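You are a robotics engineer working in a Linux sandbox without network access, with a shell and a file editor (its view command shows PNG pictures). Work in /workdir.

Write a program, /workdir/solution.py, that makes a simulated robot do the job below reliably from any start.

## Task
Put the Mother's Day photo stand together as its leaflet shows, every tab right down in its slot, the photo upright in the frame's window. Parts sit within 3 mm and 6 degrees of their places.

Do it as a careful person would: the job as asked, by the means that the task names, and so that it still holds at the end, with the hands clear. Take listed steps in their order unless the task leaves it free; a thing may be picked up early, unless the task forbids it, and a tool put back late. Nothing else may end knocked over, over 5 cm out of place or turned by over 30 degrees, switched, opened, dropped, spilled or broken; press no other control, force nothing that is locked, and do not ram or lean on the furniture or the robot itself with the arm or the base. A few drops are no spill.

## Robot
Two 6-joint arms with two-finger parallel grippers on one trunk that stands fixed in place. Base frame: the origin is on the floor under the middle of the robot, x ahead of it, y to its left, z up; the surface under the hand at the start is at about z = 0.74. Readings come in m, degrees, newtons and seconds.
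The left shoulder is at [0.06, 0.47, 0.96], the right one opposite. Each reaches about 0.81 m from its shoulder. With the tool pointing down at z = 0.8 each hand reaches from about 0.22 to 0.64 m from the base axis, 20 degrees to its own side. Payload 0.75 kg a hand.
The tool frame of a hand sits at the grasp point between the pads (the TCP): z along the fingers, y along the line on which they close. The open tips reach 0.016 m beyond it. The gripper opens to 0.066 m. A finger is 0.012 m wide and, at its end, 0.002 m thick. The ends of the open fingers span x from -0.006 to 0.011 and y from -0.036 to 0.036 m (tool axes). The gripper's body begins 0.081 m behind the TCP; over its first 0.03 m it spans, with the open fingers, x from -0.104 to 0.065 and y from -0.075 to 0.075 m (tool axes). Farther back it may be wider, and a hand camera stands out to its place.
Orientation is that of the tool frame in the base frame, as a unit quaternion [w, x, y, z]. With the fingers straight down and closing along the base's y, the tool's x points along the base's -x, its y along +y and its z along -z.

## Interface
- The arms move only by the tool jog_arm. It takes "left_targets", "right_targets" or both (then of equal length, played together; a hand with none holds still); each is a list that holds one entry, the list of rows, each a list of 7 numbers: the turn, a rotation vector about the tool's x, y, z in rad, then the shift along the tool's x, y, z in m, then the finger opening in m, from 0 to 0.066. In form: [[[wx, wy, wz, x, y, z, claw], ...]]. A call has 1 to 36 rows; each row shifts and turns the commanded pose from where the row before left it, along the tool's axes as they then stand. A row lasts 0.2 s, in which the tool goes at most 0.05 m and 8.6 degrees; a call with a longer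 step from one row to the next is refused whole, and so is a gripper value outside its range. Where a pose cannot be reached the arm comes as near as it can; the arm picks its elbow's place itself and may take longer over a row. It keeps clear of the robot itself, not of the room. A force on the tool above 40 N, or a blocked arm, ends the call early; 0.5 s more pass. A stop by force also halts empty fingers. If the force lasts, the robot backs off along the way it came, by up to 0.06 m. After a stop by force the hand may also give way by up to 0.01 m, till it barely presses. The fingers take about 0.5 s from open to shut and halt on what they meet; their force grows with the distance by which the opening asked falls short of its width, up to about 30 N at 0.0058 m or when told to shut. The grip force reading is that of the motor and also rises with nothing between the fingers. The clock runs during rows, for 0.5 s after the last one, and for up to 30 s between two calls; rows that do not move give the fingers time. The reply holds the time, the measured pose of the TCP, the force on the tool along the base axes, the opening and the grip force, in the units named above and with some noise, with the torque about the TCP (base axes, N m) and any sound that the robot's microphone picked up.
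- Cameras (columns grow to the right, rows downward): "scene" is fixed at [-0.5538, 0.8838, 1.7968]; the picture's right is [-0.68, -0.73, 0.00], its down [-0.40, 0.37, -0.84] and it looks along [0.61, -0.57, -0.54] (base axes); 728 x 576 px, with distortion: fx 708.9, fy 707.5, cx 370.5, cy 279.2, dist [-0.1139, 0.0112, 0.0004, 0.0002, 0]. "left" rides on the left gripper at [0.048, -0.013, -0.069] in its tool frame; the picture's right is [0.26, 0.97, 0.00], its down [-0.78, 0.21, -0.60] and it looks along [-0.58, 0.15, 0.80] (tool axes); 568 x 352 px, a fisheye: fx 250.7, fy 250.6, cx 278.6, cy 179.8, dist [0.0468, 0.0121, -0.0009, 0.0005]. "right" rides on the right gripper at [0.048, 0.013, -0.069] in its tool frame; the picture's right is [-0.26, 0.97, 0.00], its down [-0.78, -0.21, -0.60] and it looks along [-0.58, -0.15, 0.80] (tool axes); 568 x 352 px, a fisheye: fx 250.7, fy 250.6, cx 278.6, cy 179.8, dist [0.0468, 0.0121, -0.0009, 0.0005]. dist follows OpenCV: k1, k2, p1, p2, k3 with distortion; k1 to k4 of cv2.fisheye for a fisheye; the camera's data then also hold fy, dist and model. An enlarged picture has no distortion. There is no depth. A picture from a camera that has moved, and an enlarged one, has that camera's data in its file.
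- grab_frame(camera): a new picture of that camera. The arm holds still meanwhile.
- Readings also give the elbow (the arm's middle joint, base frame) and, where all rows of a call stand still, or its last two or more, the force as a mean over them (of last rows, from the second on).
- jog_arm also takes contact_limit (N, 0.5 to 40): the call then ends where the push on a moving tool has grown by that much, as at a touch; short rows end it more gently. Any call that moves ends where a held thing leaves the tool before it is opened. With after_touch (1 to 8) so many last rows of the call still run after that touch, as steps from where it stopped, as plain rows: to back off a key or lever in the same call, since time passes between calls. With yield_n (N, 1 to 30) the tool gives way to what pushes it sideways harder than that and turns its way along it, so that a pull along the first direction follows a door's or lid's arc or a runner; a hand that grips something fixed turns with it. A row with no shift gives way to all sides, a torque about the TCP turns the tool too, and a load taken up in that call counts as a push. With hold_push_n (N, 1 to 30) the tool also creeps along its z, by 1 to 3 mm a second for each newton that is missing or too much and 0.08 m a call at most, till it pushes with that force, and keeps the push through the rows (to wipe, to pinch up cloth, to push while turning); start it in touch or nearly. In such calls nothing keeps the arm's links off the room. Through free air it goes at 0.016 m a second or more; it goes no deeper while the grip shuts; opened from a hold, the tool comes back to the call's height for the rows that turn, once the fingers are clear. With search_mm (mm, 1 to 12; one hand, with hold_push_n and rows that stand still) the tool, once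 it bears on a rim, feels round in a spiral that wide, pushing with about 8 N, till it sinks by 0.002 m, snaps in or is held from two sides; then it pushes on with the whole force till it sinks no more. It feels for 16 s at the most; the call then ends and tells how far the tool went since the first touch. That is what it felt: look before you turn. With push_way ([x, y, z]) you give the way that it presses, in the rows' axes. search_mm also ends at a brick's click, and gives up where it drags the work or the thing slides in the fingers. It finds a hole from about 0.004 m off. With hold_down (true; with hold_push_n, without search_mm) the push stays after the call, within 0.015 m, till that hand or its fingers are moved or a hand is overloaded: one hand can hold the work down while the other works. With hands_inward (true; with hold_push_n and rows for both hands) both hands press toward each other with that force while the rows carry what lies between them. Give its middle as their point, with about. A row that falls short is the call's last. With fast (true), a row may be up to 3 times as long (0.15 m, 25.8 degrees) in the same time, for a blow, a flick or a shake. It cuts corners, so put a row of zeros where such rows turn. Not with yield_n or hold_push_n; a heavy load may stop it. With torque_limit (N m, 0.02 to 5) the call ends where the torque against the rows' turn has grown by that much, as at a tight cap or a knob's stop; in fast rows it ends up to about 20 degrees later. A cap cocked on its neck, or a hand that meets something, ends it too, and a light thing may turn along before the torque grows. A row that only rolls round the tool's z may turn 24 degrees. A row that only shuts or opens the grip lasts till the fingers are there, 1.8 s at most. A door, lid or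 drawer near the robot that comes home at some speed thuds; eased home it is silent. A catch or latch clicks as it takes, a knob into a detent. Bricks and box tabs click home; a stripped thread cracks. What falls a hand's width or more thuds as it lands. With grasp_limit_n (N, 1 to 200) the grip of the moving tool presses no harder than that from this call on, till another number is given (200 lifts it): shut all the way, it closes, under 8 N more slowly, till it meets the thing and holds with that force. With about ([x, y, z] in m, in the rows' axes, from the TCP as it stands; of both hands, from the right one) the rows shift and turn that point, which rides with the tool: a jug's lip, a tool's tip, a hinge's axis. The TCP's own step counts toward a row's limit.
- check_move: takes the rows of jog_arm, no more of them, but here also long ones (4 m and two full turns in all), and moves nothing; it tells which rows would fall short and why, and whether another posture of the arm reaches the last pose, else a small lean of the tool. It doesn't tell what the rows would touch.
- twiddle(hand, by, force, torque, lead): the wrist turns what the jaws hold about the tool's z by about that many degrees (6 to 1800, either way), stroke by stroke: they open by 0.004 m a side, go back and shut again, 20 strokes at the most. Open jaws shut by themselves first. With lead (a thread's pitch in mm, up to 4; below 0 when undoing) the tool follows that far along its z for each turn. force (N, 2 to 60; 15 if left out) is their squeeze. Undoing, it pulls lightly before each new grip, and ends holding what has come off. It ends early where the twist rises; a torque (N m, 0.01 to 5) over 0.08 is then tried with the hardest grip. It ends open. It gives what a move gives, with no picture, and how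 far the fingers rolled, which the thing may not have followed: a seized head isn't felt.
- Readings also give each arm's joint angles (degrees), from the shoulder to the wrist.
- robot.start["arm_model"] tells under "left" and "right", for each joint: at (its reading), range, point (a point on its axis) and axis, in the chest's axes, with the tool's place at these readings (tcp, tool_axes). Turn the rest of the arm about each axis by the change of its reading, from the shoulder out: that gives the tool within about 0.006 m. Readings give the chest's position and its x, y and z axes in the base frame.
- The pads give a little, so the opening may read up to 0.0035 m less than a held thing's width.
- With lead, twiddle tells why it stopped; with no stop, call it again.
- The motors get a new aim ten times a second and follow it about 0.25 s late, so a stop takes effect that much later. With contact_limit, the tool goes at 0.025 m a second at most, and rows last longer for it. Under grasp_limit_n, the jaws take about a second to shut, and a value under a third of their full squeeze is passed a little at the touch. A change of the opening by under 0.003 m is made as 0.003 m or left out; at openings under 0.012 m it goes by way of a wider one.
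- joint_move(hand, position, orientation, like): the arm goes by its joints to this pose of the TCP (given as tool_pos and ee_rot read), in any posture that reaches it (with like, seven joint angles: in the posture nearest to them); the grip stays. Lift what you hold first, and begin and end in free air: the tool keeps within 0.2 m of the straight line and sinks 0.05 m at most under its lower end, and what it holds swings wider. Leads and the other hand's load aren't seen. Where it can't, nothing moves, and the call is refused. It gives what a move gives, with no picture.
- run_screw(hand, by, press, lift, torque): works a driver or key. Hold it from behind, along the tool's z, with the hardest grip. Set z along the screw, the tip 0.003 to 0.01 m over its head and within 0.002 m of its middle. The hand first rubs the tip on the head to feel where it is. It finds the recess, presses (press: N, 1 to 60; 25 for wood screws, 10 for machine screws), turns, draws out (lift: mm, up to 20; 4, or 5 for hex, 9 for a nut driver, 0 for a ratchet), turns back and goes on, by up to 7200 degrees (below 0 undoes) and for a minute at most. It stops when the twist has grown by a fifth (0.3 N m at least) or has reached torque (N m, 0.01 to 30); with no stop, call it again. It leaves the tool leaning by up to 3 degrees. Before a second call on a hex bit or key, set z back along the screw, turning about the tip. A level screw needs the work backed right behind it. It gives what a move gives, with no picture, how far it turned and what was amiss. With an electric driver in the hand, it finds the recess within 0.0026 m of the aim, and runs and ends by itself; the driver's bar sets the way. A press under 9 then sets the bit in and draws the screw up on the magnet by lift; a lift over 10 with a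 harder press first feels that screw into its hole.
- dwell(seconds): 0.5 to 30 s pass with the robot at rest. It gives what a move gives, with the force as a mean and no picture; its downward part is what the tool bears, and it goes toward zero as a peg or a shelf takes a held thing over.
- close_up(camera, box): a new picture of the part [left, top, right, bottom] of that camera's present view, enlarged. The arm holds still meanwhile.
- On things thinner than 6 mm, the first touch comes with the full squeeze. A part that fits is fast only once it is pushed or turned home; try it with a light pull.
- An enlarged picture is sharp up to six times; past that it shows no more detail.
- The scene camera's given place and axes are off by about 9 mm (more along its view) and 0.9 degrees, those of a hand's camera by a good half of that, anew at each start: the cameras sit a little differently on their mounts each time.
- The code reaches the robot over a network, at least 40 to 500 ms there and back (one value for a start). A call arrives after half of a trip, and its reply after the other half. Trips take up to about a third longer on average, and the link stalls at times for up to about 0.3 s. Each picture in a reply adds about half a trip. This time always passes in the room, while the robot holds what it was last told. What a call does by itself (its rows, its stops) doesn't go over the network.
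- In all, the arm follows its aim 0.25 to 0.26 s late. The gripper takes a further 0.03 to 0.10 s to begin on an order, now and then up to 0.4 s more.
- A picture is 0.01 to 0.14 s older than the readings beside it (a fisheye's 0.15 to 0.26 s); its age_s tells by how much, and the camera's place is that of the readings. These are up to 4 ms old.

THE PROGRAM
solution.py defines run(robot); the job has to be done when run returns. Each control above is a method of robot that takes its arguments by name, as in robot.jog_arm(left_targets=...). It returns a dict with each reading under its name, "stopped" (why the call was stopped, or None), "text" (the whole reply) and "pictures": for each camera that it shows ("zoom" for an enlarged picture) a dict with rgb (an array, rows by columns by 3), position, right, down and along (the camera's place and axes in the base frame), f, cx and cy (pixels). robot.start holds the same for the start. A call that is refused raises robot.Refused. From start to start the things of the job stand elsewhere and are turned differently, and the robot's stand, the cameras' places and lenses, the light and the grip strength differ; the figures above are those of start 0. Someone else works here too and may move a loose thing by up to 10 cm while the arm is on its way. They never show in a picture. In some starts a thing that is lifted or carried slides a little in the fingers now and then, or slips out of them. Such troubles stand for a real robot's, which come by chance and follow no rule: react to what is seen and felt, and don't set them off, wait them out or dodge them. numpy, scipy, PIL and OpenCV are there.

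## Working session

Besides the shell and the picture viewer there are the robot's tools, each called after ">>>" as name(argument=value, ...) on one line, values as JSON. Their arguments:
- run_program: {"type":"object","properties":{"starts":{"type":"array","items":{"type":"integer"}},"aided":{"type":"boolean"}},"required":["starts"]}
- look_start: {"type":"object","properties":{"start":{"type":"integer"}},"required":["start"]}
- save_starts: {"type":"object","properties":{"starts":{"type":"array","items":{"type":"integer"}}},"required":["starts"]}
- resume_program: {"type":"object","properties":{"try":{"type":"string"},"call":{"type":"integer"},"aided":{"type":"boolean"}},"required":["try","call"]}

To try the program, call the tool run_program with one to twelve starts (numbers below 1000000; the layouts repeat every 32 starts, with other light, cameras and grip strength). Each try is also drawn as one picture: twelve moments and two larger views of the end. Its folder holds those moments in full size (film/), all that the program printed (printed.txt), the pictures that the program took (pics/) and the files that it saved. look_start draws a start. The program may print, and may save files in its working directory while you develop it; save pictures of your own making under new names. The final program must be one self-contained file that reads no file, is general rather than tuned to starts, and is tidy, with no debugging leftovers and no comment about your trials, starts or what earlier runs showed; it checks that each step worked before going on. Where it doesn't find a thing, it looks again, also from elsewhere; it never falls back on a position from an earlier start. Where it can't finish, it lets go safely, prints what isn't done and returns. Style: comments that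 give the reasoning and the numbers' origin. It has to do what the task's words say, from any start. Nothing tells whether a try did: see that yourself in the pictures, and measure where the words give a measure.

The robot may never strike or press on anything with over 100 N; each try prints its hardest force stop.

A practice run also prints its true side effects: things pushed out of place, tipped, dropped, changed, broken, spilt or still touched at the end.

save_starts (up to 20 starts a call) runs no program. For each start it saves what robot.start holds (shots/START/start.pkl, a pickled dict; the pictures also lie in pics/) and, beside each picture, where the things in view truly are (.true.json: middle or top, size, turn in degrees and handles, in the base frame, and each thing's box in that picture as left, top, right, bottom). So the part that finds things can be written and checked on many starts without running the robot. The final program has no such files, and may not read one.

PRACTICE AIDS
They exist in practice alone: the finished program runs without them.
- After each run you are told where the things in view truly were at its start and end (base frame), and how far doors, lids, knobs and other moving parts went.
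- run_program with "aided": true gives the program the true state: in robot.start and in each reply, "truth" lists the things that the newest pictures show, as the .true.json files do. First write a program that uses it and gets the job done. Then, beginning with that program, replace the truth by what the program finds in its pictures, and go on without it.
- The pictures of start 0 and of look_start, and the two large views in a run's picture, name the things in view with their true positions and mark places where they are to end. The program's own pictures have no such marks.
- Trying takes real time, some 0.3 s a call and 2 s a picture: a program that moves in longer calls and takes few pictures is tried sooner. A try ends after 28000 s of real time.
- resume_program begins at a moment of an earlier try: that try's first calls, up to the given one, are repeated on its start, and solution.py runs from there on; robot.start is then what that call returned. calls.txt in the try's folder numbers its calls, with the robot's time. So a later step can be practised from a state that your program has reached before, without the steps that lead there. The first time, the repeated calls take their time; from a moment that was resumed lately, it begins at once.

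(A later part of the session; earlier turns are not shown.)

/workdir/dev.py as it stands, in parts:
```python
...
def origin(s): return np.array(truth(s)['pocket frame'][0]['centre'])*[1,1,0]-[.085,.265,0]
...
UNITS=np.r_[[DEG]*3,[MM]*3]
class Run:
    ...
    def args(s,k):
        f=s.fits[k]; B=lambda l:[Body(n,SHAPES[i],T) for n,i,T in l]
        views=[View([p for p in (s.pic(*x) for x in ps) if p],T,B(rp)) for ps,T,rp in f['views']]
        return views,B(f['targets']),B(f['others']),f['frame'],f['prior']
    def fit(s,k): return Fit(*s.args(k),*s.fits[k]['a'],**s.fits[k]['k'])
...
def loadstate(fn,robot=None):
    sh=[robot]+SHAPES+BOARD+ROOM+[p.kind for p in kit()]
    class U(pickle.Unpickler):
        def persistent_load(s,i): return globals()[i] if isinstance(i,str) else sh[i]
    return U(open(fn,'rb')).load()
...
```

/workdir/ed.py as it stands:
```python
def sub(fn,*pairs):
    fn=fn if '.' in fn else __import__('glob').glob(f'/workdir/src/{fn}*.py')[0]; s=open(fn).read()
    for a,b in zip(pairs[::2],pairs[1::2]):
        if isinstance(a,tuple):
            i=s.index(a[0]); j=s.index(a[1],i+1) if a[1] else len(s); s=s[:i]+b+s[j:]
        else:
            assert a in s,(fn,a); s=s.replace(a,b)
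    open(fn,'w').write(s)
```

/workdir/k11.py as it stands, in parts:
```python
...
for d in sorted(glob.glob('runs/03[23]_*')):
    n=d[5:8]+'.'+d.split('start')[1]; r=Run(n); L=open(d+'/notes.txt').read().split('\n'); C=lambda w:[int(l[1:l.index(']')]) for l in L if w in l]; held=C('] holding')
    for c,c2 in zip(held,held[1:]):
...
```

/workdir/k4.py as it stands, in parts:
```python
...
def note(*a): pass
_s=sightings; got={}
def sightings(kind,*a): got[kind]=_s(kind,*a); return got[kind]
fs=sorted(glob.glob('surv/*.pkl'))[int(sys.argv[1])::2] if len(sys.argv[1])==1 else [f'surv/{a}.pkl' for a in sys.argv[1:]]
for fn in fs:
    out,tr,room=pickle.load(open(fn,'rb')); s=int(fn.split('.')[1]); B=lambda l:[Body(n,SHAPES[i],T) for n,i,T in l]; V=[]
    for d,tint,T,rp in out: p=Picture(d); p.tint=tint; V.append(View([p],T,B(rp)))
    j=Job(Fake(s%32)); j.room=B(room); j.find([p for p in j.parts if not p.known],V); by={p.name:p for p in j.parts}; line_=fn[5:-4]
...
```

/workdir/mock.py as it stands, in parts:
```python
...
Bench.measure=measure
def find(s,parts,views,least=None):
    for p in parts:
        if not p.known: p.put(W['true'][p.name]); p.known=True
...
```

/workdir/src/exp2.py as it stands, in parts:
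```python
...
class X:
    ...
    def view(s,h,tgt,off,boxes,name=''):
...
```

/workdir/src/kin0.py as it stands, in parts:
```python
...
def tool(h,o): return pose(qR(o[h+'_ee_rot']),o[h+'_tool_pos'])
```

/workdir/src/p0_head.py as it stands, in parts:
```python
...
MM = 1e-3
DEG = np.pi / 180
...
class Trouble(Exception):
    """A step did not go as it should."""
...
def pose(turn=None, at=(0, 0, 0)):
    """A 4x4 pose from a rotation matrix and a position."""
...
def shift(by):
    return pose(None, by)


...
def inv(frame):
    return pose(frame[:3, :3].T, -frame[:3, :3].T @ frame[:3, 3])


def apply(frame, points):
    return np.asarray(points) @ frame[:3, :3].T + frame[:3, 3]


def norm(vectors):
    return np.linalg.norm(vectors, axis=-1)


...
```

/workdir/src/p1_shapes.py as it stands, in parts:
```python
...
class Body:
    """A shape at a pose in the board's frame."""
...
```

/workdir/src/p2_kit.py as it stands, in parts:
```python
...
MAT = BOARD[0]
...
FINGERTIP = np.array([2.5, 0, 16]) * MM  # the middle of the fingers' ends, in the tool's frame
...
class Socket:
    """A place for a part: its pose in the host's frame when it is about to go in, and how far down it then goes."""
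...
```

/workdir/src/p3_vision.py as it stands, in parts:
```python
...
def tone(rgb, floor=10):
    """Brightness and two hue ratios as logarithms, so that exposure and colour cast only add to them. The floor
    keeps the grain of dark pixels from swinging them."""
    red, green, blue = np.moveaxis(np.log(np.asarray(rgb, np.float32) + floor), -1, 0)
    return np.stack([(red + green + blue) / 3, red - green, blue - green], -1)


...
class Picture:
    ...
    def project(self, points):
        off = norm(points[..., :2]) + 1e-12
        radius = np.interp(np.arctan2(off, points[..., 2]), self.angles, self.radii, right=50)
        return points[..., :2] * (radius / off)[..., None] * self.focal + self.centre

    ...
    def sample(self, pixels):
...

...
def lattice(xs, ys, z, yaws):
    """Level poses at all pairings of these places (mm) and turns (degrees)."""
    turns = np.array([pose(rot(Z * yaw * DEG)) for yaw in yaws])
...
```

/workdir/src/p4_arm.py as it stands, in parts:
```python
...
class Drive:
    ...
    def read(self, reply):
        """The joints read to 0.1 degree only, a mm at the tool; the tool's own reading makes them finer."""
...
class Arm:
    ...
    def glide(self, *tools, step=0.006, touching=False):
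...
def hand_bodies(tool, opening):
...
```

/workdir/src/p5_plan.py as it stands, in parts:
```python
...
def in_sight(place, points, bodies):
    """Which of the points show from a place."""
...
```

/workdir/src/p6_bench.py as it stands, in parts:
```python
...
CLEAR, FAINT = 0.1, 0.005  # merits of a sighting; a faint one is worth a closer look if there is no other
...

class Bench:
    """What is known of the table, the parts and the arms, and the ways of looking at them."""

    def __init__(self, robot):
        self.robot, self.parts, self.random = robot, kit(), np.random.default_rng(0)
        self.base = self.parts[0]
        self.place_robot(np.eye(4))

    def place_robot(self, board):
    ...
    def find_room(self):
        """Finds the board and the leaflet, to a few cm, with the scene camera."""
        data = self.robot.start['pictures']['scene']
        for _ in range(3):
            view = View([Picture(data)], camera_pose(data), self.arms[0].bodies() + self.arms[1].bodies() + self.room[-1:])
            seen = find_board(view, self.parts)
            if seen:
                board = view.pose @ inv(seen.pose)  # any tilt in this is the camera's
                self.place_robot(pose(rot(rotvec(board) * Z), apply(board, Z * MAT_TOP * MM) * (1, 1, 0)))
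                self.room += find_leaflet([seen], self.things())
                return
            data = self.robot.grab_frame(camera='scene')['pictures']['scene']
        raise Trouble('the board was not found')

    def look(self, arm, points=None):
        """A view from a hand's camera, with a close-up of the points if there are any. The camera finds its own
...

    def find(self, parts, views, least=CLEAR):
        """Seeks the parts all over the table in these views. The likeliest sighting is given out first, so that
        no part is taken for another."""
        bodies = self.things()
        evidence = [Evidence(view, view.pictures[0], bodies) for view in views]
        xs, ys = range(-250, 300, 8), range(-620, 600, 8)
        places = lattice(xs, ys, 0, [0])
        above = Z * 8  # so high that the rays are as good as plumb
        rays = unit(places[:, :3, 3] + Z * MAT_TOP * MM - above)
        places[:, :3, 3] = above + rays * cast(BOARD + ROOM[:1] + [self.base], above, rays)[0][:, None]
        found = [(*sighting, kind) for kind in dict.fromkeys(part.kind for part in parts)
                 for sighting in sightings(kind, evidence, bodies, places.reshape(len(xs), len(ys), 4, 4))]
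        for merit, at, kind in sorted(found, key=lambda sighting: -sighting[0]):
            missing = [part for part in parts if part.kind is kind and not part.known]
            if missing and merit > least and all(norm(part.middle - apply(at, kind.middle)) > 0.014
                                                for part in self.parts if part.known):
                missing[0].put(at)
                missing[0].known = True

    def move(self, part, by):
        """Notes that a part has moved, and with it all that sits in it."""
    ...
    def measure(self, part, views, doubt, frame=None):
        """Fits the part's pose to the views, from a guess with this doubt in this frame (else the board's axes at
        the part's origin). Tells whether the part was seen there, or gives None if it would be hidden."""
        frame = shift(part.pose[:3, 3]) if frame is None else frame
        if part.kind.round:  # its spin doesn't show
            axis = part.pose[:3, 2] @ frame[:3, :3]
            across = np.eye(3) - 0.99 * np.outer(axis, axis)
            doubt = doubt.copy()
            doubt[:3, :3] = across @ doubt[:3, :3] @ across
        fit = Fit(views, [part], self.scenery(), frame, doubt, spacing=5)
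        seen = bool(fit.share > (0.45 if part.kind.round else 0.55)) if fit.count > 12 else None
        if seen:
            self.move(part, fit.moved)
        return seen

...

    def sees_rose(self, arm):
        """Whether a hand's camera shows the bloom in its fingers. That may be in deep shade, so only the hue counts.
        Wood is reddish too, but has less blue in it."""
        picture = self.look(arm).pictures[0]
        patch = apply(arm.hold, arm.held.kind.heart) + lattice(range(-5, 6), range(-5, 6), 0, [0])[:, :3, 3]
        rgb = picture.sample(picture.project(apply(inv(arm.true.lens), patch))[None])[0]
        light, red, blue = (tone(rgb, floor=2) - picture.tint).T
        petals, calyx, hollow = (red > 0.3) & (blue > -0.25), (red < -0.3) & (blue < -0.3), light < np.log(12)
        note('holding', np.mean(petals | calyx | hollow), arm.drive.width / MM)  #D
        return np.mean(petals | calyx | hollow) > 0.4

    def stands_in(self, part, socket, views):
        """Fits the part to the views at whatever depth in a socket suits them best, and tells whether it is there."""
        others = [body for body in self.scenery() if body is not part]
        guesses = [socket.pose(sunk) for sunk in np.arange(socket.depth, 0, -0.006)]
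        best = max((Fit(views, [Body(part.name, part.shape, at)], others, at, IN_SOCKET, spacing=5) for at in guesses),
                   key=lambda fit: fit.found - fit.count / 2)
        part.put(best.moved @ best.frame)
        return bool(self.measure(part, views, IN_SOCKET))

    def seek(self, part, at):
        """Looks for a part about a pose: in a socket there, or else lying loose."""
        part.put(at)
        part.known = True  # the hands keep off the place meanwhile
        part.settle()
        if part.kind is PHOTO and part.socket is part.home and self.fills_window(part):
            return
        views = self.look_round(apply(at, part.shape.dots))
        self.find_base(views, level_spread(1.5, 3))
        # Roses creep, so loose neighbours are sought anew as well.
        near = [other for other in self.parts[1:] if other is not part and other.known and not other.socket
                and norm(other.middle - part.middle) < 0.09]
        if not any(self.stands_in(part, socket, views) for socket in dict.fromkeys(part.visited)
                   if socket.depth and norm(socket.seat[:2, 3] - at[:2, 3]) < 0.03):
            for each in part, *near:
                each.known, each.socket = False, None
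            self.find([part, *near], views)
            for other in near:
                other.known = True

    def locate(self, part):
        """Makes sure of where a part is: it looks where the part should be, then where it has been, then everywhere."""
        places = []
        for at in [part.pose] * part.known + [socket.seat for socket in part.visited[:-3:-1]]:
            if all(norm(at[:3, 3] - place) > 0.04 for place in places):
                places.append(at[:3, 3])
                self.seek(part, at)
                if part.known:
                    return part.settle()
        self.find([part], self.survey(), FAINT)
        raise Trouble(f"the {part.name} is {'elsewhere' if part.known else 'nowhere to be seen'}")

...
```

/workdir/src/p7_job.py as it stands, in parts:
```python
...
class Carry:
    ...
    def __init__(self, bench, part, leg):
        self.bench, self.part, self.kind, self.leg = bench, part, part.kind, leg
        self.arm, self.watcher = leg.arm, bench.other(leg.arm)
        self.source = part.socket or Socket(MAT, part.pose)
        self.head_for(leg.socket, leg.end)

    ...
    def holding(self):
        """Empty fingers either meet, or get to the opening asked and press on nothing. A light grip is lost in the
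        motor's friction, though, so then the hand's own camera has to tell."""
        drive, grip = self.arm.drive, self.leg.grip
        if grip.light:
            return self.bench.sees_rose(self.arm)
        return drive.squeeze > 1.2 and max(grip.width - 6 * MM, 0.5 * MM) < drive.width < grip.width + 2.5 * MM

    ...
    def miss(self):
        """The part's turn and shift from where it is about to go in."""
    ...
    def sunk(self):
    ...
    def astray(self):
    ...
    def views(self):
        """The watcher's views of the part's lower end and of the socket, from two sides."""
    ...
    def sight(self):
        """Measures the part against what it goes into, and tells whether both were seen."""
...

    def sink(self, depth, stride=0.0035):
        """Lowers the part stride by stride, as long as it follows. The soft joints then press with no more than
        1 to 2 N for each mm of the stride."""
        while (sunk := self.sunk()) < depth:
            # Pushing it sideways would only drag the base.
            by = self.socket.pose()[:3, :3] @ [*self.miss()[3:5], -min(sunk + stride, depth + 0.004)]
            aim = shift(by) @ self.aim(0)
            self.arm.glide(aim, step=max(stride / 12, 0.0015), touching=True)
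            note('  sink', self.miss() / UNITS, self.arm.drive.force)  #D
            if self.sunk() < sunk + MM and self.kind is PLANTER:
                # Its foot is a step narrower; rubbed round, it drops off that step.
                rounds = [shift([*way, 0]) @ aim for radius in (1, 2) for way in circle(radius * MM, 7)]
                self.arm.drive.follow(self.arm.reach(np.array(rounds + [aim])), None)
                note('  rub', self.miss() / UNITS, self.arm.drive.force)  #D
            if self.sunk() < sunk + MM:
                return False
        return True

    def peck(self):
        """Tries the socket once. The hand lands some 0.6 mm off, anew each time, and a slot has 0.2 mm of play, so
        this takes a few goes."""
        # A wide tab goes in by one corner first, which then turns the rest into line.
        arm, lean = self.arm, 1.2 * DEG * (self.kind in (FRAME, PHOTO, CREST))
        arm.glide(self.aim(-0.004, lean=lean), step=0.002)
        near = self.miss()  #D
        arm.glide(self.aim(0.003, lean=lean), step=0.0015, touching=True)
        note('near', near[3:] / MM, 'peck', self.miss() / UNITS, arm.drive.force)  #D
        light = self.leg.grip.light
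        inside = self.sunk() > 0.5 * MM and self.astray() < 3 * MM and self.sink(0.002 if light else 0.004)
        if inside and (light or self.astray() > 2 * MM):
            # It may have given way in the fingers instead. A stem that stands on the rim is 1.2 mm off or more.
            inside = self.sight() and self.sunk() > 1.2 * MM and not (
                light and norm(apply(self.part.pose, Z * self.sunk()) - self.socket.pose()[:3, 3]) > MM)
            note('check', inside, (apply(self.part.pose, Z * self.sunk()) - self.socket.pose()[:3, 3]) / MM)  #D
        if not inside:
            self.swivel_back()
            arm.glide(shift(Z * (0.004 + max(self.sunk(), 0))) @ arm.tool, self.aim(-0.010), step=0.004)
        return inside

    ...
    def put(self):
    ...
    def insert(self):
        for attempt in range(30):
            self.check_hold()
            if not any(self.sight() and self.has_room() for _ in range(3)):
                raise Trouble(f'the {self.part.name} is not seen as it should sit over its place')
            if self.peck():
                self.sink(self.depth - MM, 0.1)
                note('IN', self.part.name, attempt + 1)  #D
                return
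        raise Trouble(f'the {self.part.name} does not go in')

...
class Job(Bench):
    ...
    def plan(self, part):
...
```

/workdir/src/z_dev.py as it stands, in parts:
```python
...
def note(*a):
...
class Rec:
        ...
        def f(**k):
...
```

```bash
cd /workdir && cat src/p4_arm.py | sed -n 95,332p
```

```text
    def take(self, errors):
        self.errors, self.offsets = errors, errors[:6]
        self.lens, self.shoulder = self.given[1] @ motion(errors[6:12]), self.given[0] @ motion(errors[12:])

    def tool(self, joints):
        return self.shoulder @ forward(joints + self.offsets)

    def camera(self, joints):
        return self.tool(joints) @ self.lens

    def joints(self, tools):
        return inverse(inv(self.shoulder) @ tools) - self.offsets

    def slopes(self, joints):
        camera = forward(joints + self.offsets) @ self.lens
        return np.c_[jacobian(joints + self.offsets, camera), np.eye(6), adjoint(inv(camera))]

    def doubt(self, joints):
        """The covariance of the camera's pose."""
        slopes = self.slopes(joints)
        return slopes @ self.cover @ slopes.T + self.SCATTER

    def learn(self, joints, camera, info):
        self.sights.append((joints, camera, np.linalg.solve(np.eye(6) + info @ self.SCATTER, info)))
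        for wary in (False, True, True):
            stiffness, pull = np.diag(self.DOUBT ** -2), -self.errors / self.DOUBT ** 2
            for joints, camera, weight in self.sights:
                miss, slopes = step_of(inv(self.camera(joints)) @ camera), self.slopes(joints)
                weighted = slopes.T @ weight / (1 + wary * miss @ weight @ miss / 15)
                stiffness, pull = stiffness + weighted @ slopes, pull + weighted @ miss
            self.cover = np.linalg.inv(stiffness)
            self.take(self.errors + self.cover @ pull)


class Drive:
    """Leads an arm's joints to wanted readings.

    Friction leaves each joint short of its command, the shoulder by some 3 degrees when it lifts. So each
    command is set ahead by the lag expected for the way the joint is going. A Kalman filter learns these lags
    from every free move, along with the commanded pose itself, which the robot doesn't tell."""

    def __init__(self, robot, side):
        self.robot, self.side = robot, side
        self.place = np.array([0.06, 0.47 if side == 'left' else -0.47, 0.96])
        self.read(robot.start)
        self.command, self.opening, self.ways = forward(self.joints), WIDE_OPEN, np.zeros(6)
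        # Each joint's friction, the sag of shoulder and elbow, and what the present posture adds to both.
        self.lags = np.r_[0.28, 1.35, 0.55, 0.15, 0.22, 0.2, 1.7, 0.45, np.zeros(12)] * DEG
        self.cover = np.diag(np.r_[[0.6 * DEG] * 3, [5 * MM] * 3, self.lags / 5 + 0.03 * DEG] ** 2)
        self.forget_posture()

    def forget_posture(self):
        self.lags[8:] = self.cover[14:] = self.cover[:, 14:] = 0
        self.cover[14:, 14:] = np.diag(np.tile([0.08, 0.2, 0.2, 0.1, 0.1, 0.15], 2) * DEG) ** 2

    def read(self, reply):
        """The joints read to 0.1 degree only, a mm at the tool; the tool's own reading makes them finer."""
        self.reply, self.width, self.squeeze = reply, reply[self.side + '_width'], reply[self.side + '_grip_force']
        self.force = np.array(reply[self.side + '_ft_force'])
        signs = (-1, 1, 1, -1, 1, -1) if self.side == 'left' else 1
        joints = np.delete(reply[self.side + '_joint angles'], 2) * signs * DEG
        tool = forward(joints)[:3, 3]
        miss = reply[self.side + '_tool_pos'] - self.place - tool
        self.joints = joints + np.linalg.pinv(jacobian(joints, shift(tool))[3:]) @ miss

    @staticmethod
    def lag_terms(joints, ways):
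        """How much of each of the lags shows in each joint. Those of shoulder and elbow grow with their load."""
        elbow = np.sin(joints[1] + joints[2])
        shoulder = max(0.6 * np.sin(joints[1] + 0.2) + 0.45 * elbow, 0.1)
        loads = np.diag([1, shoulder, elbow, 1, 1, 1])
        return np.c_[-loads * ways, loads[:, 1:3], -np.diag(ways), np.eye(6)]

    def follow(self, path, scatter):
        """Takes the joints through these readings, a row for each. `scatter` is by how many degrees the lags vary
        after such a move; it is None if the move may end in a touch, and so teaches nothing."""
        aims, last = [], self.joints
        for joints in path:
            self.ways = (self.ways + (joints - last) / (0.04 * DEG)).clip(-1, 1)  # a hair's breadth turns nothing
            aims.append(joints - self.lag_terms(joints, self.ways) @ self.lags)
            last = joints
        self.send([forward(aim) for aim in aims + aims[-1:]])
        if scatter:
            self.learn(aims[-1], scatter * DEG)

    def send(self, commands):
        rows = []
        for command in commands:
            start, step = self.command, step_of(inv(self.command) @ command)
            count = int(max(norm(step[:3]) / (8 * DEG), norm(step[3:]) / 0.047)) + 1  # a row's limits
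            for i in range(count):
                row = (step_of(inv(self.command) @ start @ motion(step * (i + 1) / count)) / GRAIN).round() * GRAIN
                self.command = self.command @ motion(row)
                rows.append([*row.tolist(), self.opening])
        for first in range(0, len(rows), 36):
            self.read(self.robot.jog_arm(**{self.side + '_targets': [rows[first:first + 36]]}))
            if self.reply['stopped'] or 'out of reach' in self.reply['text']:
                # The robot then takes the pose that it has got to as the commanded one.
                self.command = forward(self.joints)
                self.cover[:6, :6] += spread(1.5, 10)
                raise Trouble(f"the {self.side} arm stopped: {self.reply['stopped'] or 'out of reach'}")

    def learn(self, aim, scatter):
        to_joints = np.linalg.inv(jacobian(aim, np.eye(4)))
        terms = self.lag_terms(self.joints, self.ways)
        slopes = np.c_[to_joints, terms]
        noise = to_joints @ spread(0, 0.7) @ to_joints.T + np.eye(6) * scatter ** 2  # it never lands twice alike
        self.cover[:6, :6] += spread(0.005, 0.05)
        gain = self.cover @ slopes.T @ np.linalg.inv(slopes @ self.cover @ slopes.T + noise)
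        change = gain @ (self.joints - aim - terms @ self.lags).clip(-2 * DEG, 2 * DEG)
        self.cover -= gain @ slopes @ self.cover
        self.command, self.lags = motion(change[:6]) @ self.command, self.lags + change[6:]

    def relax(self):
        """Takes off any push: each joint's command goes to the middle of its friction."""
        self.ways = np.zeros(6)
        self.follow([self.joints], None)

    def set_fingers(self, opening, rows=4):
        self.opening = float(min(opening, WIDE_OPEN))
        self.send([self.command] * rows)

    def pinch(self, opening):
        """Closes gently on something frail; a limit on the force would be passed at the touch. The fingers go by
        3 mm at the least, and once they touch, they go 3 mm more for any shortfall. So the last step is asked as
        just over 2 mm: it is made as 3 and leaves no shortfall."""
        self.set_fingers(opening + 3 * MM)
        for step in 2.05, 2.4:
            if self.width > opening + 2 * MM:
                with contextlib.suppress(Trouble):  # what gives way may be reported as lost
                    self.set_fingers(self.width - step * MM, 1)


class Arm:
    """One arm: its drive, its calibration, its shape, and the part that it holds."""

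    def __init__(self, robot, side, board):
        self.robot, self.side, self.drive = robot, side, Drive(robot, side)
        tool = shift(self.drive.place) @ forward(self.drive.joints)
        self.true = Calibration(inv(board) @ shift(self.drive.place),
                                inv(tool) @ camera_pose(robot.start['pictures'][side]))
        self.held, self.hold = None, None  # the part, and its pose in the tool's frame

    @property
    def joints(self):
        return self.drive.joints

    @property
    def tool(self):
        return self.true.tool(self.joints)

    def bodies(self, joints=None, opening=None):
        joints = self.joints if joints is None else joints
        frames = [self.true.shoulder @ frame for frame in joint_frames(joints + self.true.offsets)]
        return hand_bodies(frames[5] @ shift(Z * WRIST), self.drive.width if opening is None else opening) + [
            Body('forearm', FORE_LINK, frames[2]), Body('upper arm', UPPER_LINK, frames[1])]

    def loaded(self, joints):
        """The same with the part in the fingers."""
        load = [Body('load', self.held.shape, self.true.tool(joints) @ self.hold)] if self.held else []
        return self.bodies(joints) + load

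    def reach(self, tools):
        joints = self.true.joints(tools)
        if np.any(leeway(joints) < -4 * DEG):
            raise Trouble(f'the {self.side} arm does not reach there')
        return joints

    def glide(self, *tools, step=0.006, touching=False):
        self.drive.follow(self.reach(line(self.tool, *tools, step=step)), None if touching else 0.08)

    def caution(self, joints):
        """How far to keep off things: the arm trails its path, and its calibration may be off."""
        return min(0.012 + 2 * np.sqrt(np.trace(self.true.doubt(joints)[3:, 3:])), 0.05)

    def travel(self, stops):
        """Runs the joints from each of these postures to the next, easing off and in."""
        path = []
        for start, end in zip(stops, stops[1:]):
            count = int(sweep(start, end) / 0.03) + 3
            path += [start + (end - start) * (1 - np.cos(np.pi * (i + 1) / count)) / 2 for i in range(count)]
        self.drive.forget_posture()
        self.drive.follow(path, 0.35)


def hand_bodies(tool, opening):
    fingers = [tool @ pose(np.diag([side, side, 1]), (FINGERTIP[0] * (1 - side), side * opening / 2, 0))
               for side in (1, -1)]
    return [Body('finger', shape, at) for shape in (FINGER_END, FINGER_ROOT) for at in fingers] + [
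        Body('palm', PALM, tool)]


def line(*tools, step):
    """The tool's poses, row by row, along straight lines from the first of these through the others."""
    stages = []
    for last, tool in zip(tools, tools[1:]):
        move = step_of(inv(last) @ tool)
        count = int(max(norm(move[3:]), norm(move[:3]) * 0.15) / step) + 1
        stages += [last @ motion(move * (i + 1) / count) for i in range(count)]
        stages += stages[-1:] * 2 * (tool is not tools[-1])  # the arm is late; don't cut the corner
    return np.array(stages)


def sweep(start, end):
    """Roughly the longest way that any point of the arm goes between two postures."""
    return norm((end - start) * (0.7, 0.7, 0.5, 0.25, 0.3, 0.2))


def route(arm, goal, obstacles):
    """Postures between which the joints can run straight. If the direct way is blocked, the arm is raised and
    drawn in at either end, by more and more, and at last by steps at random."""
    ends, caution = (arm.joints, goal), arm.caution(goal)
    gaps = [clearance(arm.loaded(end), obstacles, caution) - 2 * MM for end in ends]

    def clear(start, end):
        count = int(sweep(start, end) / 0.012) + 2
        for joints in np.random.default_rng(0).permutation(np.linspace(start, end, count)):
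            # Less room will do close to an end that has less.
            need = min(caution, *[gap + sweep(joints, end) / 8 for gap, end in zip(gaps, ends)])
            if clearance(arm.loaded(joints), obstacles, need) < need:
                return False
        return True

    random = np.random.default_rng(0)
    lifts = [(0, -up, fold, 0, 0, 0) for up, fold in ((8, 0), (12, 12), (18, 0), (25, 20), (35, 5), (45, 45), (60, 35))]
    steps = np.r_[lifts, random.normal((0, -8, 6, 0, 0, 0), (12, 10, 14, 25, 20, 25), (150, 6))
                  * random.uniform(0.2, 1.5, (150, 1))] * DEG
    ways = [[ends[0]]], [[goal]]
    if clear(*ends):
        return list(ends)
    for (index, step), side in itertools.product(enumerate(steps), ways):
        way = side[random.integers(len(side)) if index >= len(lifts) else 0]
        joints = (way[-1] + step).clip(LOWEST, HIGHEST)
        if leeway(joints) >= 0 and clear(way[-1], joints):
            side.append(way + [joints])
            if clear(ways[0][-1][-1], ways[1][-1][-1]):
                return ways[0][-1] + ways[1][-1][::-1]
    return None
```

```bash
cd /workdir && cat > /tmp/e.py <<'EOF'
import sys; sys.path.insert(0,'/workdir')
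from ed import sub
sub('p6',("    def sees_rose(self, arm):","    def stands_in("),"",
"class Bench:",'''class Bloom:
    """The rose in a hand's fingers, as that hand's camera shows it."""

    def __init__(self, arm, view):
        self.picture, to_camera = view.pictures[0], inv(arm.true.lens)
        self.rose, self.heart = Body('rose', arm.held.shape, to_camera @ arm.hold), arm.held.kind.heart
        self.fingers = hand_bodies(to_camera, arm.drive.width)[:4]

    def colours(self, points):
        return self.picture.sample(self.picture.project(points))

    def shows(self):
        """It may be in deep shade, so only the hue counts. Wood is reddish too, but has less blue in it."""
        patch = apply(self.rose.pose, self.heart) + self.across(lattice(range(-5, 6), range(-5, 6), 0, [0])[:, :3, 3])
        light, red, blue = (tone(self.colours(patch[None])[0], floor=2) - self.picture.tint).T
        petals, calyx, hollow = (red > 0.3) & (blue > -0.25), (red < -0.3) & (blue < -0.3), light < np.log(12)
        note('holding', np.mean(petals | calyx | hollow))  #D
        return np.mean(petals | calyx | hollow) > 0.4

    def risen_since(self, earlier):
        """The shift along the stem that best lays the bloom's colours on those of an earlier look."""
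        rose, rises = self.rose, np.r_[0, np.arange(-2, 9, 0.25)] * MM
        dots = apply(rose.pose, rose.shape.dots[rose.shape.dots[:, 2] > rose.shape.high[2] - 0.02])
        dots = dots[in_sight(np.zeros(3), dots, self.fingers + [rose])]
        change = np.log((self.colours(dots + rises[:, None, None] * rose.pose[:3, 2]) + 10)
                        / (earlier.colours(dots[None]) + 10))
        change -= np.median(change, (1, 2), keepdims=True)  # the exposure's part
        note('  risen', rises[(np.abs(change).mean((1, 2)) + 5 * np.abs(rises)).argmin()] / MM, np.abs(change).mean((1, 2))[0], np.abs(change).mean((1, 2)).min())  #D
        return rises[(np.abs(change).mean((1, 2)) + 5 * np.abs(rises)).argmin()]


class Bench:''')
EOF
grep -n "def in_sight" -A8 src/*.py; grep -n "def apply" -A4 src/p0_head.py; cat src/z_dev.py src/x5.py build.py
```

```text
src/p5_plan.py:115:def in_sight(place, points, bodies):
src/p5_plan.py-116-    """Which of the points show from a place."""
src/p5_plan.py-117-    return cast(bodies, place, unit(points - place))[0] > norm(points - place) - 2 * MM
src/p5_plan.py-118-
src/p5_plan.py-119-
src/p5_plan.py-120-def stops_for(part, parts, obstacles):
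src/p5_plan.py-121-    """Where a part can be left for a moment: in an empty slot that fits or, if it is loose, in the open on the mat."""
src/p5_plan.py-122-    spare = {STRUT: [('dress', 90), ('dress', -90)], LETTER_O: [('right', 0)], LETTER_M: [('right', 0)]}
src/p5_plan.py-123-    spare = [slot(parts[0], *place) for place in spare.get(part.kind, [])]
65:def apply(frame, points):
66-    return np.asarray(points) @ frame[:3, :3].T + frame[:3, 3]
67-
68-
69-def norm(vectors):

# ---- development wrapper
import pickle, time, os, traceback
np.set_printoptions(precision=2, suppress=True, linewidth=200)
UNITS = np.r_[[DEG] * 3, [MM] * 3]
NOTES, LOG, STATE = [], [], {'pic': 0}
def note(*a):
    NOTES.append(f'[{len(LOG)}] ' + ' '.join(f'{x:.2f}' if isinstance(x, float) else str(x) for x in a))
JPG = {}
class Rec:
    def __init__(s, robot): s.r, s.start, s.Refused = robot, robot.start, robot.Refused; s.see(robot.start)
    def see(s, r):
        for t in r.get('truth') or []:
            l = STATE.setdefault('truth', {}).setdefault(t['name'], [])
            if all(norm(np.subtract(t['centre'], u['centre'])) > .005 for u in l): l.append(t)
    def __getattr__(s, n):
        def f(**k):
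            t0 = time.time(); r = getattr(s.r, n)(**k); o = dict(r); s.see(r); o['wall'] = time.time() - t0
            o['pictures'] = {c: {a: b for a, b in v.items() if a != 'rgb'} for c, v in (r.get('pictures') or {}).items()}
            LOG.append((n, k, o))
            for v in (r.get('pictures') or {}).values(): v['id'] = len(LOG); JPG[len(LOG)] = cv2.imencode('.jpg', np.uint8(v['rgb']), [1, 92])[1]
            return r
        return f
_pi = Picture.__init__
def _pinit(s, data): _pi(s, data); s.id = data.get('id', 0)
Picture.__init__ = _pinit
FITS = []
def _named(bodies): return [(b.name, SHAPES.index(b.shape), b.pose.copy()) for b in bodies]
SHAPES = [b.shape for b in BOARD + ROOM + kit()] + [LEAFLET, DECK, FINGER_END, FINGER_ROOT, PALM, FORE_LINK, UPPER_LINK]
_fi = Fit.__init__
def _finit(s, views, targets, others, frame, prior, *a, **k):
    rec = dict(call=len(LOG), views=[([(p.id, p.tint) for p in v.pictures], v.pose.copy(), _named(v.robot_parts)) for v in views],
               targets=_named(targets), others=_named([b for b in others if b not in targets]), frame=frame.copy(), prior=prior, a=a, k=k)
    _fi(s, views, targets, others, frame, prior, *a, **k)
    rec.update(share=s.share, count=s.count, step=s.step); FITS.append(rec)
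    if targets[0] is BOARD[0]: note(f'   fit{len(FITS)-1} cam', s.share, s.count, s.step / UNITS)
    elif targets[0].name != 'leaflet': note(f'   fit{len(FITS)-1}', targets[0].name, s.share, s.count, s.step / UNITS)
Fit.__init__ = _finit
MOVES = []
_fo = Drive.follow
def _follow(s, path, learn):
    q0 = s.joints; _fo(s, path, learn); MOVES.append(dict(call=len(LOG), side=s.side, learn=learn, q0=q0, path=np.array(path), q=s.joints, ways=s.ways, lags=s.lags.copy()))
Drive.follow = _follow
def use_truth(job):
    T = STATE.get('truth')
    if not T: return
    O = np.array(T['pocket frame'][0]['centre']) * [1, 1, 0] - [.085, .265, 0]; by = {p.name: p for p in job.parts}
    for n, l in {'little sun hat': ['hat'], 'matchbox planter': ['planter'], 'short paper rose': ['left short rose', 'right short rose'], 'tall paper rose': ['tall rose']}.items():
        for m, t in zip(l, T.get(n, [])[-len(l):]):
            kind = by[m].kind; y = t['yaw'] * DEG
            R = rot(Z * (y - np.pi / 2)) @ rot(Y * t['tilt'] * DEG) if 'rose' in n else rot(Z * (y + np.pi / 2)) @ rot(Y * t['tilt'] * DEG * (t['tilt'] > 60)) if kind is PLANTER else np.eye(3)
            by[m].put(pose(R, np.array(t['centre']) - O - R @ kind.middle)); by[m].known = True
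def _shared(): return [STATE['robot']] + SHAPES + BOARD + ROOM + [p.kind for p in kit()]
def checkpoint(job):
    sh = _shared()
    class P(pickle.Pickler):
        def persistent_id(s, o):
            if isinstance(o, type) and globals().get(o.__name__) is o: return o.__name__
            return next((i for i, x in enumerate(sh) if x is o), None)
    with open(f'state{len(LOG) + STATE.get("base", 0)}.pkl', 'wb') as f: P(f).dump(job)
    note('checkpoint', time.process_time())
_run = run
def run(robot):
    pickle.dump(robot.start, open('start.pkl', 'wb')); STATE['robot'] = Rec(robot); t0 = time.time()
    try: _run(STATE['robot'])
    except Exception: note(traceback.format_exc()); print(traceback.format_exc()[-120:])
    finally:
        open('notes.txt', 'w').write('\n'.join(NOTES) + '\n'); pickle.dump((LOG, FITS, MOVES), open('log.pkl', 'wb'))
        odd = [int(n[1:n.index(']')]) for n in NOTES if any(w in n for w in ('TROUBLE', 'BACK OUT', 'False', "INSPECT ['", 'SWIVEL'))]
        pickle.dump(dict([(i, j) for i, j in JPG.items() if any(-16 < i - k < 14 for k in odd)][:200]), open('odd.pkl', 'wb'))
        print(len(LOG), 'calls', int(time.time() - t0), 's, cpu', int(time.process_time()))

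_adv = Job.advance
def _a(s):
    if len(LOG) > 1500: raise SystemError('too long')
    _adv(s)
Job.advance = _a
import glob,sys,re
s=''.join(open(f).read() for f in sorted(glob.glob('/workdir/src/p[0-9]*.py')))
if 'final' in sys.argv: s=''.join(l for l in s.splitlines(True) if not l.rstrip().endswith('#D'))
else:
    s+=open('/workdir/src/z_dev.py').read()
    for f in sys.argv[1:]: s+=open(f).read()
compile(s,'solution.py','exec'); open('/workdir/solution.py','w').write(s); print(s.count('\n'),'lines')
```

```bash
cd /workdir && cat > /tmp/e.py <<'EOF'
import sys; sys.path.insert(0,'/workdir')
from ed import sub
sub('p6',("    def sees_rose(self, arm):","    def stands_in("),"",
"class Bench:",'''class Bloom:
    """The rose in a hand's fingers, as that hand's own camera shows it. Points are in the tool's frame."""

    def __init__(self, arm, view):
        self.arm, self.picture = arm, view.pictures[0]

    def colours(self, points):
        return self.picture.sample(self.picture.project(apply(inv(self.arm.true.lens), points)))

    def shows(self):
        """It may be in deep shade, so only the hue counts. Wood is reddish too, but has less blue in it."""
        patch = apply(self.arm.hold, self.arm.held.kind.heart) + lattice(range(-5, 6), range(-5, 6), 0, [0])[:, :3, 3]
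        light, red, blue = (tone(self.colours(patch[None])[0], floor=2) - self.picture.tint).T
        petals, calyx, hollow = (red > 0.3) & (blue > -0.25), (red < -0.3) & (blue < -0.3), light < np.log(12)
        note('holding', np.mean(petals | calyx | hollow), self.arm.drive.width / MM)  #D
        return np.mean(petals | calyx | hollow) > 0.4

    def risen_since(self, earlier):
        """The shift along the stem that best lays the bloom's colours on those of an earlier look. Where little
        tells the shifts apart, a small one is likelier."""
        rose, rises = Body('rose', self.arm.held.shape, self.arm.hold), np.arange(-2, 9, 0.25) * MM
        dots = apply(rose.pose, rose.shape.dots[rose.shape.dots[:, 2] > rose.shape.high[2] - 0.02])
        fingers = hand_bodies(np.eye(4), self.arm.drive.width)[:4]
        dots = dots[in_sight(self.arm.true.lens[:3, 3], dots, fingers + [rose])]
        change = np.log((self.colours(dots + rises[:, None, None] * rose.pose[:3, 2]) + 10)
                        / (earlier.colours(dots[None]) + 10))
        change -= np.median(change, (1, 2), keepdims=True)  # the exposure's part in it
        cost = np.abs(change).mean((1, 2)) + 0.005 * np.abs(rises) / MM
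        note('  risen', rises[cost.argmin()] / MM, cost[8], cost.min())  #D
        return rises[cost.argmin()]


class Bench:''',
"    def find(self, parts, views, least=CLEAR):\n        \"\"\"Seeks the parts all over the table in these views. The likeliest sighting is given out first, so that\n        no part is taken for another.\"\"\"",
"    def find(self, parts, views, least=CLEAR, height=0.0):\n        \"\"\"Seeks the parts in these views, all over the table and so high above it. The likeliest sighting is given\n        out first, so that no part is taken for another.\"\"\"",
"[self.base], above, rays)[0][:, None]\n","[self.base], above, rays)[0][:, None] + Z * height\n",
"""            self.find([part, *near], views)
            for other in near:
                other.known = True
""","""            self.find([part, *near], views)
            for other in near:
                other.known = True
            for height in 0.02, 0.04, 0.06, 0.08:  # it may have toppled against the stand
                if part.home in part.visited and not part.known:
                    self.find([part], views, height=height)
""",
"""        frame = shift(part.pose[:3, 3]) if frame is None else frame
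""","""        held, frame = frame is not None, shift(part.pose[:3, 3]) if frame is None else frame
""",
"""        if seen:
            self.move(part, fit.moved)
""","""        # One picture alone tells too little of the distance for a part that is about to go in.
        seen = seen and not (held and any(len(edges.hit) >= 12 and edges.hit.mean() < 0.2 for edges in fit.edges))
        if seen:
            self.move(part, fit.moved)
""")
sub('p7',"""        self.source = part.socket or Socket(MAT, part.pose)
""","""        self.source, self.bloom = part.socket or Socket(MAT, part.pose), None
""",
"""            return self.bench.sees_rose(self.arm)
""","""            self.bloom = Bloom(self.arm, self.bench.look(self.arm))
            return self.bloom.shows()
""",
"    def sink(self, depth, stride=0.0035):",
'''    def lower(self, aim, step=0.0015):
        """Goes down onto whatever is there, and tells whether the part has kept its place in the fingers. A rose
        slides up between them rather than hold the hand back."""
        arm, earlier = self.arm, self.bloom
        arm.glide(aim, step=step, touching=True)
        if not earlier:
            return True
        self.bloom = Bloom(arm, self.bench.look(arm))
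        risen = self.bloom.risen_since(earlier)
        arm.hold = arm.hold @ shift(Z * risen)
        return risen < 1.2 * MM

    def sink(self, depth, stride=0.0035):''',
("            # Pushing it sideways would only drag the base.","            note('  sink'"),
"""            # Pushing a tab sideways would only drag the base, but a stem is led toward the middle of its hole.
            aside = self.miss()[3:5] * (not self.leg.grip.light)
            aim = shift(self.socket.pose()[:3, :3] @ [*aside, -min(sunk + stride, depth + 0.004)]) @ self.aim(0)
            if not self.lower(aim, max(stride / 12, 0.0015)):
                return False
""",
("        arm.glide(self.aim(0.003, lean=lean), step=0.0015, touching=True)","            note('check'"),
"""        kept = self.lower(self.aim(0.003, lean=lean))
        note('near', near[3:] / MM, 'peck', self.miss() / UNITS, arm.drive.force)  #D
        light = self.leg.grip.light
        inside = kept and self.sunk() > 0.5 * MM and self.astray() < 3 * MM and self.sink(0.004)
        if inside and (light or self.astray() > 2 * MM):
            # It may have swung aside in the fingers instead. A stem that stands on the rim is 1.3 mm off or more.
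            inside = self.sight() and self.sunk() > 1.2 * MM and not (
                light and norm(apply(self.part.pose, Z * self.sunk()) - self.socket.pose()[:3, 3]) > 1.3 * MM)
""",
"""            if self.peck():
""","""            slid = apply(self.leg.grip.tool, FINGERTIP)[2] - apply(inv(self.arm.hold), FINGERTIP)[2]
            if self.leg.grip.light and self.socket is not self.source and slid > 0.008:  # one more miss might lose it
                raise Trouble(f'the {self.part.name} has slid too far in the fingers')
            if self.peck():
""")
sub('mock.py',"def find(s,parts,views,least=None):","def find(s,parts,views,least=None,height=0):")
EOF
python3 /tmp/e.py && python3 build.py src/x5.py && sed -n '/^\[80[0-9]\]/p' runs/033_start64/notes.txt | cut -c1-150 | head -20; ls runs/033_start64/state*; cat ld.py; cat k12.py | head -30
```

```text
2246 lines
[802]    fit692 cam 0.92 106 [ 0.01  0.03 -0.01  0.07 -0.09  0.21]
[803] views [-114.  112.  249.] [-145.  151.   46.]
[803]    fit693 base 0.78 449 [-0.    0.   -0.01  0.02 -0.15  0.  ]
[803]    fit694 planter 0.88 592 [-0.23  0.21 -0.41 -0.08 -0.21 -0.13]
[803]    fit695 planter 0.93 205 [-0.    0.   -0.    0.22 -0.46  0.74]
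[803]    fit696 planter 0.92 295 [ 0.   -0.    0.01  0.44 -0.46  0.78]
[803]    fit697 planter 0.95 175 [-0.    0.   -0.    0.02 -0.    0.02]
[803]    fit698 planter 0.94 235 [ 0.   -0.    0.01 -0.01  0.02 -0.  ]
[803]    fit699 tall rose 0.06 140 [-2.46  1.82  0.01  0.12  0.16 -0.18]
[803] seen True False [  0.  -0.   0.   0.   0. -20.]
[803] checkpoint 182.15
[803] ADVANCE tall rose 
[807]    fit700 cam 0.92 143 [-0.03 -0.06  0.   -0.29  0.14 -0.02]
runs/033_start64/state1049.pkl
runs/033_start64/state1128.pkl
runs/033_start64/state1206.pkl
runs/033_start64/state1288.pkl
runs/033_start64/state136.pkl
runs/033_start64/state1371.pkl
runs/033_start64/state1452.pkl
runs/033_start64/state1474.pkl
runs/033_start64/state1550.pkl
runs/033_start64/state168.pkl
runs/033_start64/state173.pkl
runs/033_start64/state212.pkl
runs/033_start64/state248.pkl
runs/033_start64/state306.pkl
runs/033_start64/state372.pkl
runs/033_start64/state436.pkl
runs/033_start64/state492.pkl
runs/033_start64/state50.pkl
runs/033_start64/state552.pkl
runs/033_start64/state596.pkl
runs/033_start64/state650.pkl
runs/033_start64/state682.pkl
runs/033_start64/state732.pkl
runs/033_start64/state803.pkl
runs/033_start64/state879.pkl
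runs/033_start64/state898.pkl
runs/033_start64/state91.pkl
runs/033_start64/state968.pkl
import glob
for f in sorted(glob.glob('/workdir/src/p[0-9]*.py'))+['/workdir/dev.py']: exec(compile(open(f).read(),f,'exec'))
exec(open('ld.py').read())
import sys
N=0
for d in sorted(glob.glob('runs/033_*'))[int(sys.argv[1])::2]:
    n=d[5:8]+'.'+d.split('start')[1]; r=Run(n); L=open(d+'/notes.txt').read().split('\n')
    for a,b in zip(L,L[1:]):
        if '] seen True True' in b:
            k=int(a.split('fit')[1].split()[0]); f=r.fit(k); s=[(round(e.hit.mean(),2),len(e.hit)) for e in f.edges]; N+=1
            if len(s)<2 or min(x[0] for x in s)<.45 or min(x[1] for x in s)<12: print(n,k,f.targets[0].name,np.array(s).ravel(),b[:6],b[21:])
print(N)
```

```bash
cd /workdir && python3 -c "
from ed import sub
sub('p7','self.leg.grip.light and self.socket is not self.source and slid','self.leg.grip.light and slid')" && cat > k13.py <<'EOF'
exec(open('ld.py').read())
r=Run('33.64'); j=loadstate(r.dir+'/state803.pkl')
k=[i for i,f in enumerate(r.fits) if f['call']==815 and 'rose' in f['targets'][0][0]][0]
views=r.args(k)[0]; print([len(v.pictures) for v in views])
print([ (np.array(t['centre'])-origin(64),t['tilt']) for t in r.log[814][2]['truth'] if 'tall' in t['name']])
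p=j.parts[-1]; _n=note
def note(*a): pass
for h in (0,.02,.04,.06,.08):
    p.known=False; t=time.time(); j.find([p],views,height=h); print(h,p.known,p.middle/MM,np.arccos(p.pose[2,2])/DEG,time.time()-t)
    if p.known: T=p.pose
p.put(T); p.known=True; p.socket=None
pl=j.plan(p); print(pl.cost,[(l.arm.side,l.grip.tool[:3,2],l.socket is p.home) for l in pl.legs])
EOF
OMP_NUM_THREADS=1 python3 k13.py
```

```text
[2, 2, 2]
[(array([-0.01, -0.09,  0.82]), 40)]
0 True [ 13.68 -76.31 790.72] 104.6641071979245 3.9906928539276123
0.02 True [ -4.94 -87.06 818.2 ] 39.91043770552249 3.6705780029296875
0.04 False [ -4.94 -87.06 818.2 ] 39.91043770552249 3.4777936935424805
0.06 True [ -5.01 -87.07 818.18] 40.009870166800226 4.020021200180054
0.08 False [ -5.01 -87.07 818.18] 40.009870166800226 3.0484602451324463
3.078258461449999 [('right', array([ 1.,  0., -0.]), True)]
```

```bash
cd /workdir && cat > /tmp/e.py <<'EOF'
import sys; sys.path.insert(0,'/workdir')
from ed import sub
sub('p6',"least=CLEAR, height=0.0):","least=CLEAR, heights=(0,)):",
"all over the table and so high above it. The likeliest sighting is given\n        out first,","all over the table and at these heights above it. The likeliest sighting\n        is given out first,",
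"[:, None] + Z * height\n","[:, None]\n        places = places.reshape(len(xs), len(ys), 4, 4)\n",
"""for part in parts)
                 for sighting in sightings(kind, evidence, bodies, places.reshape(len(xs), len(ys), 4, 4))]""",
"""for part in parts) for height in heights
                 for sighting in sightings(kind, evidence, bodies, shift(Z * height) @ places)]""",
("            self.find([part, *near], views)\n","    def locate("),
"""            toppled = part.home in part.visited  # then it may lean on the stand
            self.find([part, *near], views, heights=(0, 0.02, 0.04, 0.06, 0.08) if toppled else (0,))
            for other in near:
                other.known = True

""")
sub('mock.py',"height=0","heights=0")
sub('k13.py',("def note(*a): pass","p.put(T)"),"""_s=sightings
def note(*a): pass
def sightings(*a):
    f=_s(*a); print([(round(m,2),apply(T,p.kind.middle)/MM) for m,T in f if m>0]); return f
p.known=False; j.find([p],views,heights=(0,.02,.04,.06,.08)); T=p.pose; print(p.middle/MM)
""")
EOF
python3 /tmp/e.py; OMP_NUM_THREADS=1 python3 k13.py
```

```text
[2, 2, 2]
[(array([-0.01, -0.09,  0.82]), 40)]
[(np.float64(0.15), array([ 13.68, -76.31, 790.72])), (np.float64(0.09), array([ 11.35, -76.8 , 790.24]))]
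[(np.float64(0.46), array([ -4.94, -87.06, 818.2 ])), (np.float64(0.04), array([  28.67, -110.05,  788.13])), (np.float64(0.01), array([  31.11, -112.15,  784.73]))]
[(np.float64(0.01), array([  37.7 , -117.02,  777.75]))]
[(np.float64(0.37), array([ -5.01, -87.07, 818.18]))]
[]
[ -4.94 -87.06 818.2 ]
3.014964443384008 [('right', array([ 1.,  0., -0.]), True)]
```

```bash
cd /workdir && export OMP_NUM_THREADS=1 && (python3 mock.py 5 8 9 10 13 22 > o1 2>&1 & python3 mock.py 26 27 0 4 15 23 > o2 2>&1; wait; cat o1 o2); python3 build.py src/x5.py
cat > k14.py <<'EOF'
exec(open('ld.py').read())
# Bloom on recorded pictures
r=Run('33.64'); j=loadstate(r.dir+'/state803.pkl'); L=open(r.dir+'/notes.txt').read().split('\n'); C=[int(l[1:l.index(']')]) for l in L if '] holding' in l and 732<int(l[1:l.index(']')])<803]
side=r.log[C[0]-1][1]['camera']; arm=j.arms[side=='right']; arm.held=j.parts[-1]; arm.drive.width=.019
B=[Bloom(arm,r.args(next(i for i,f in enumerate(r.fits) if f['call']==c))[0][0]) for c in C]
print(C,[b.shows() for b in B],[b.risen_since(a) for a,b in zip(B,B[1:])])
EOF
python3 k14.py
```

```text
5 653 75s ok 
8 589 42s ok 
9 646 70s ok 
10 585 50s ok 
13 652 51s ok 
22 582 64s ok 
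26 588 41s ok 
27 655 85s ok 
0 627 66s ok 
4 654 50s ok 
15 632 45s ok 
23 650 85s ok 
2245 lines
holding 0.98 19.0
holding 1.0 19.0
holding 0.99 19.0
  risen 0.5 0.75 0.73
  risen 0.0 0.19 0.19
[756, 760, 778] [np.True_, np.True_, np.True_] [np.float64(0.0005), np.float64(0.0)]
```

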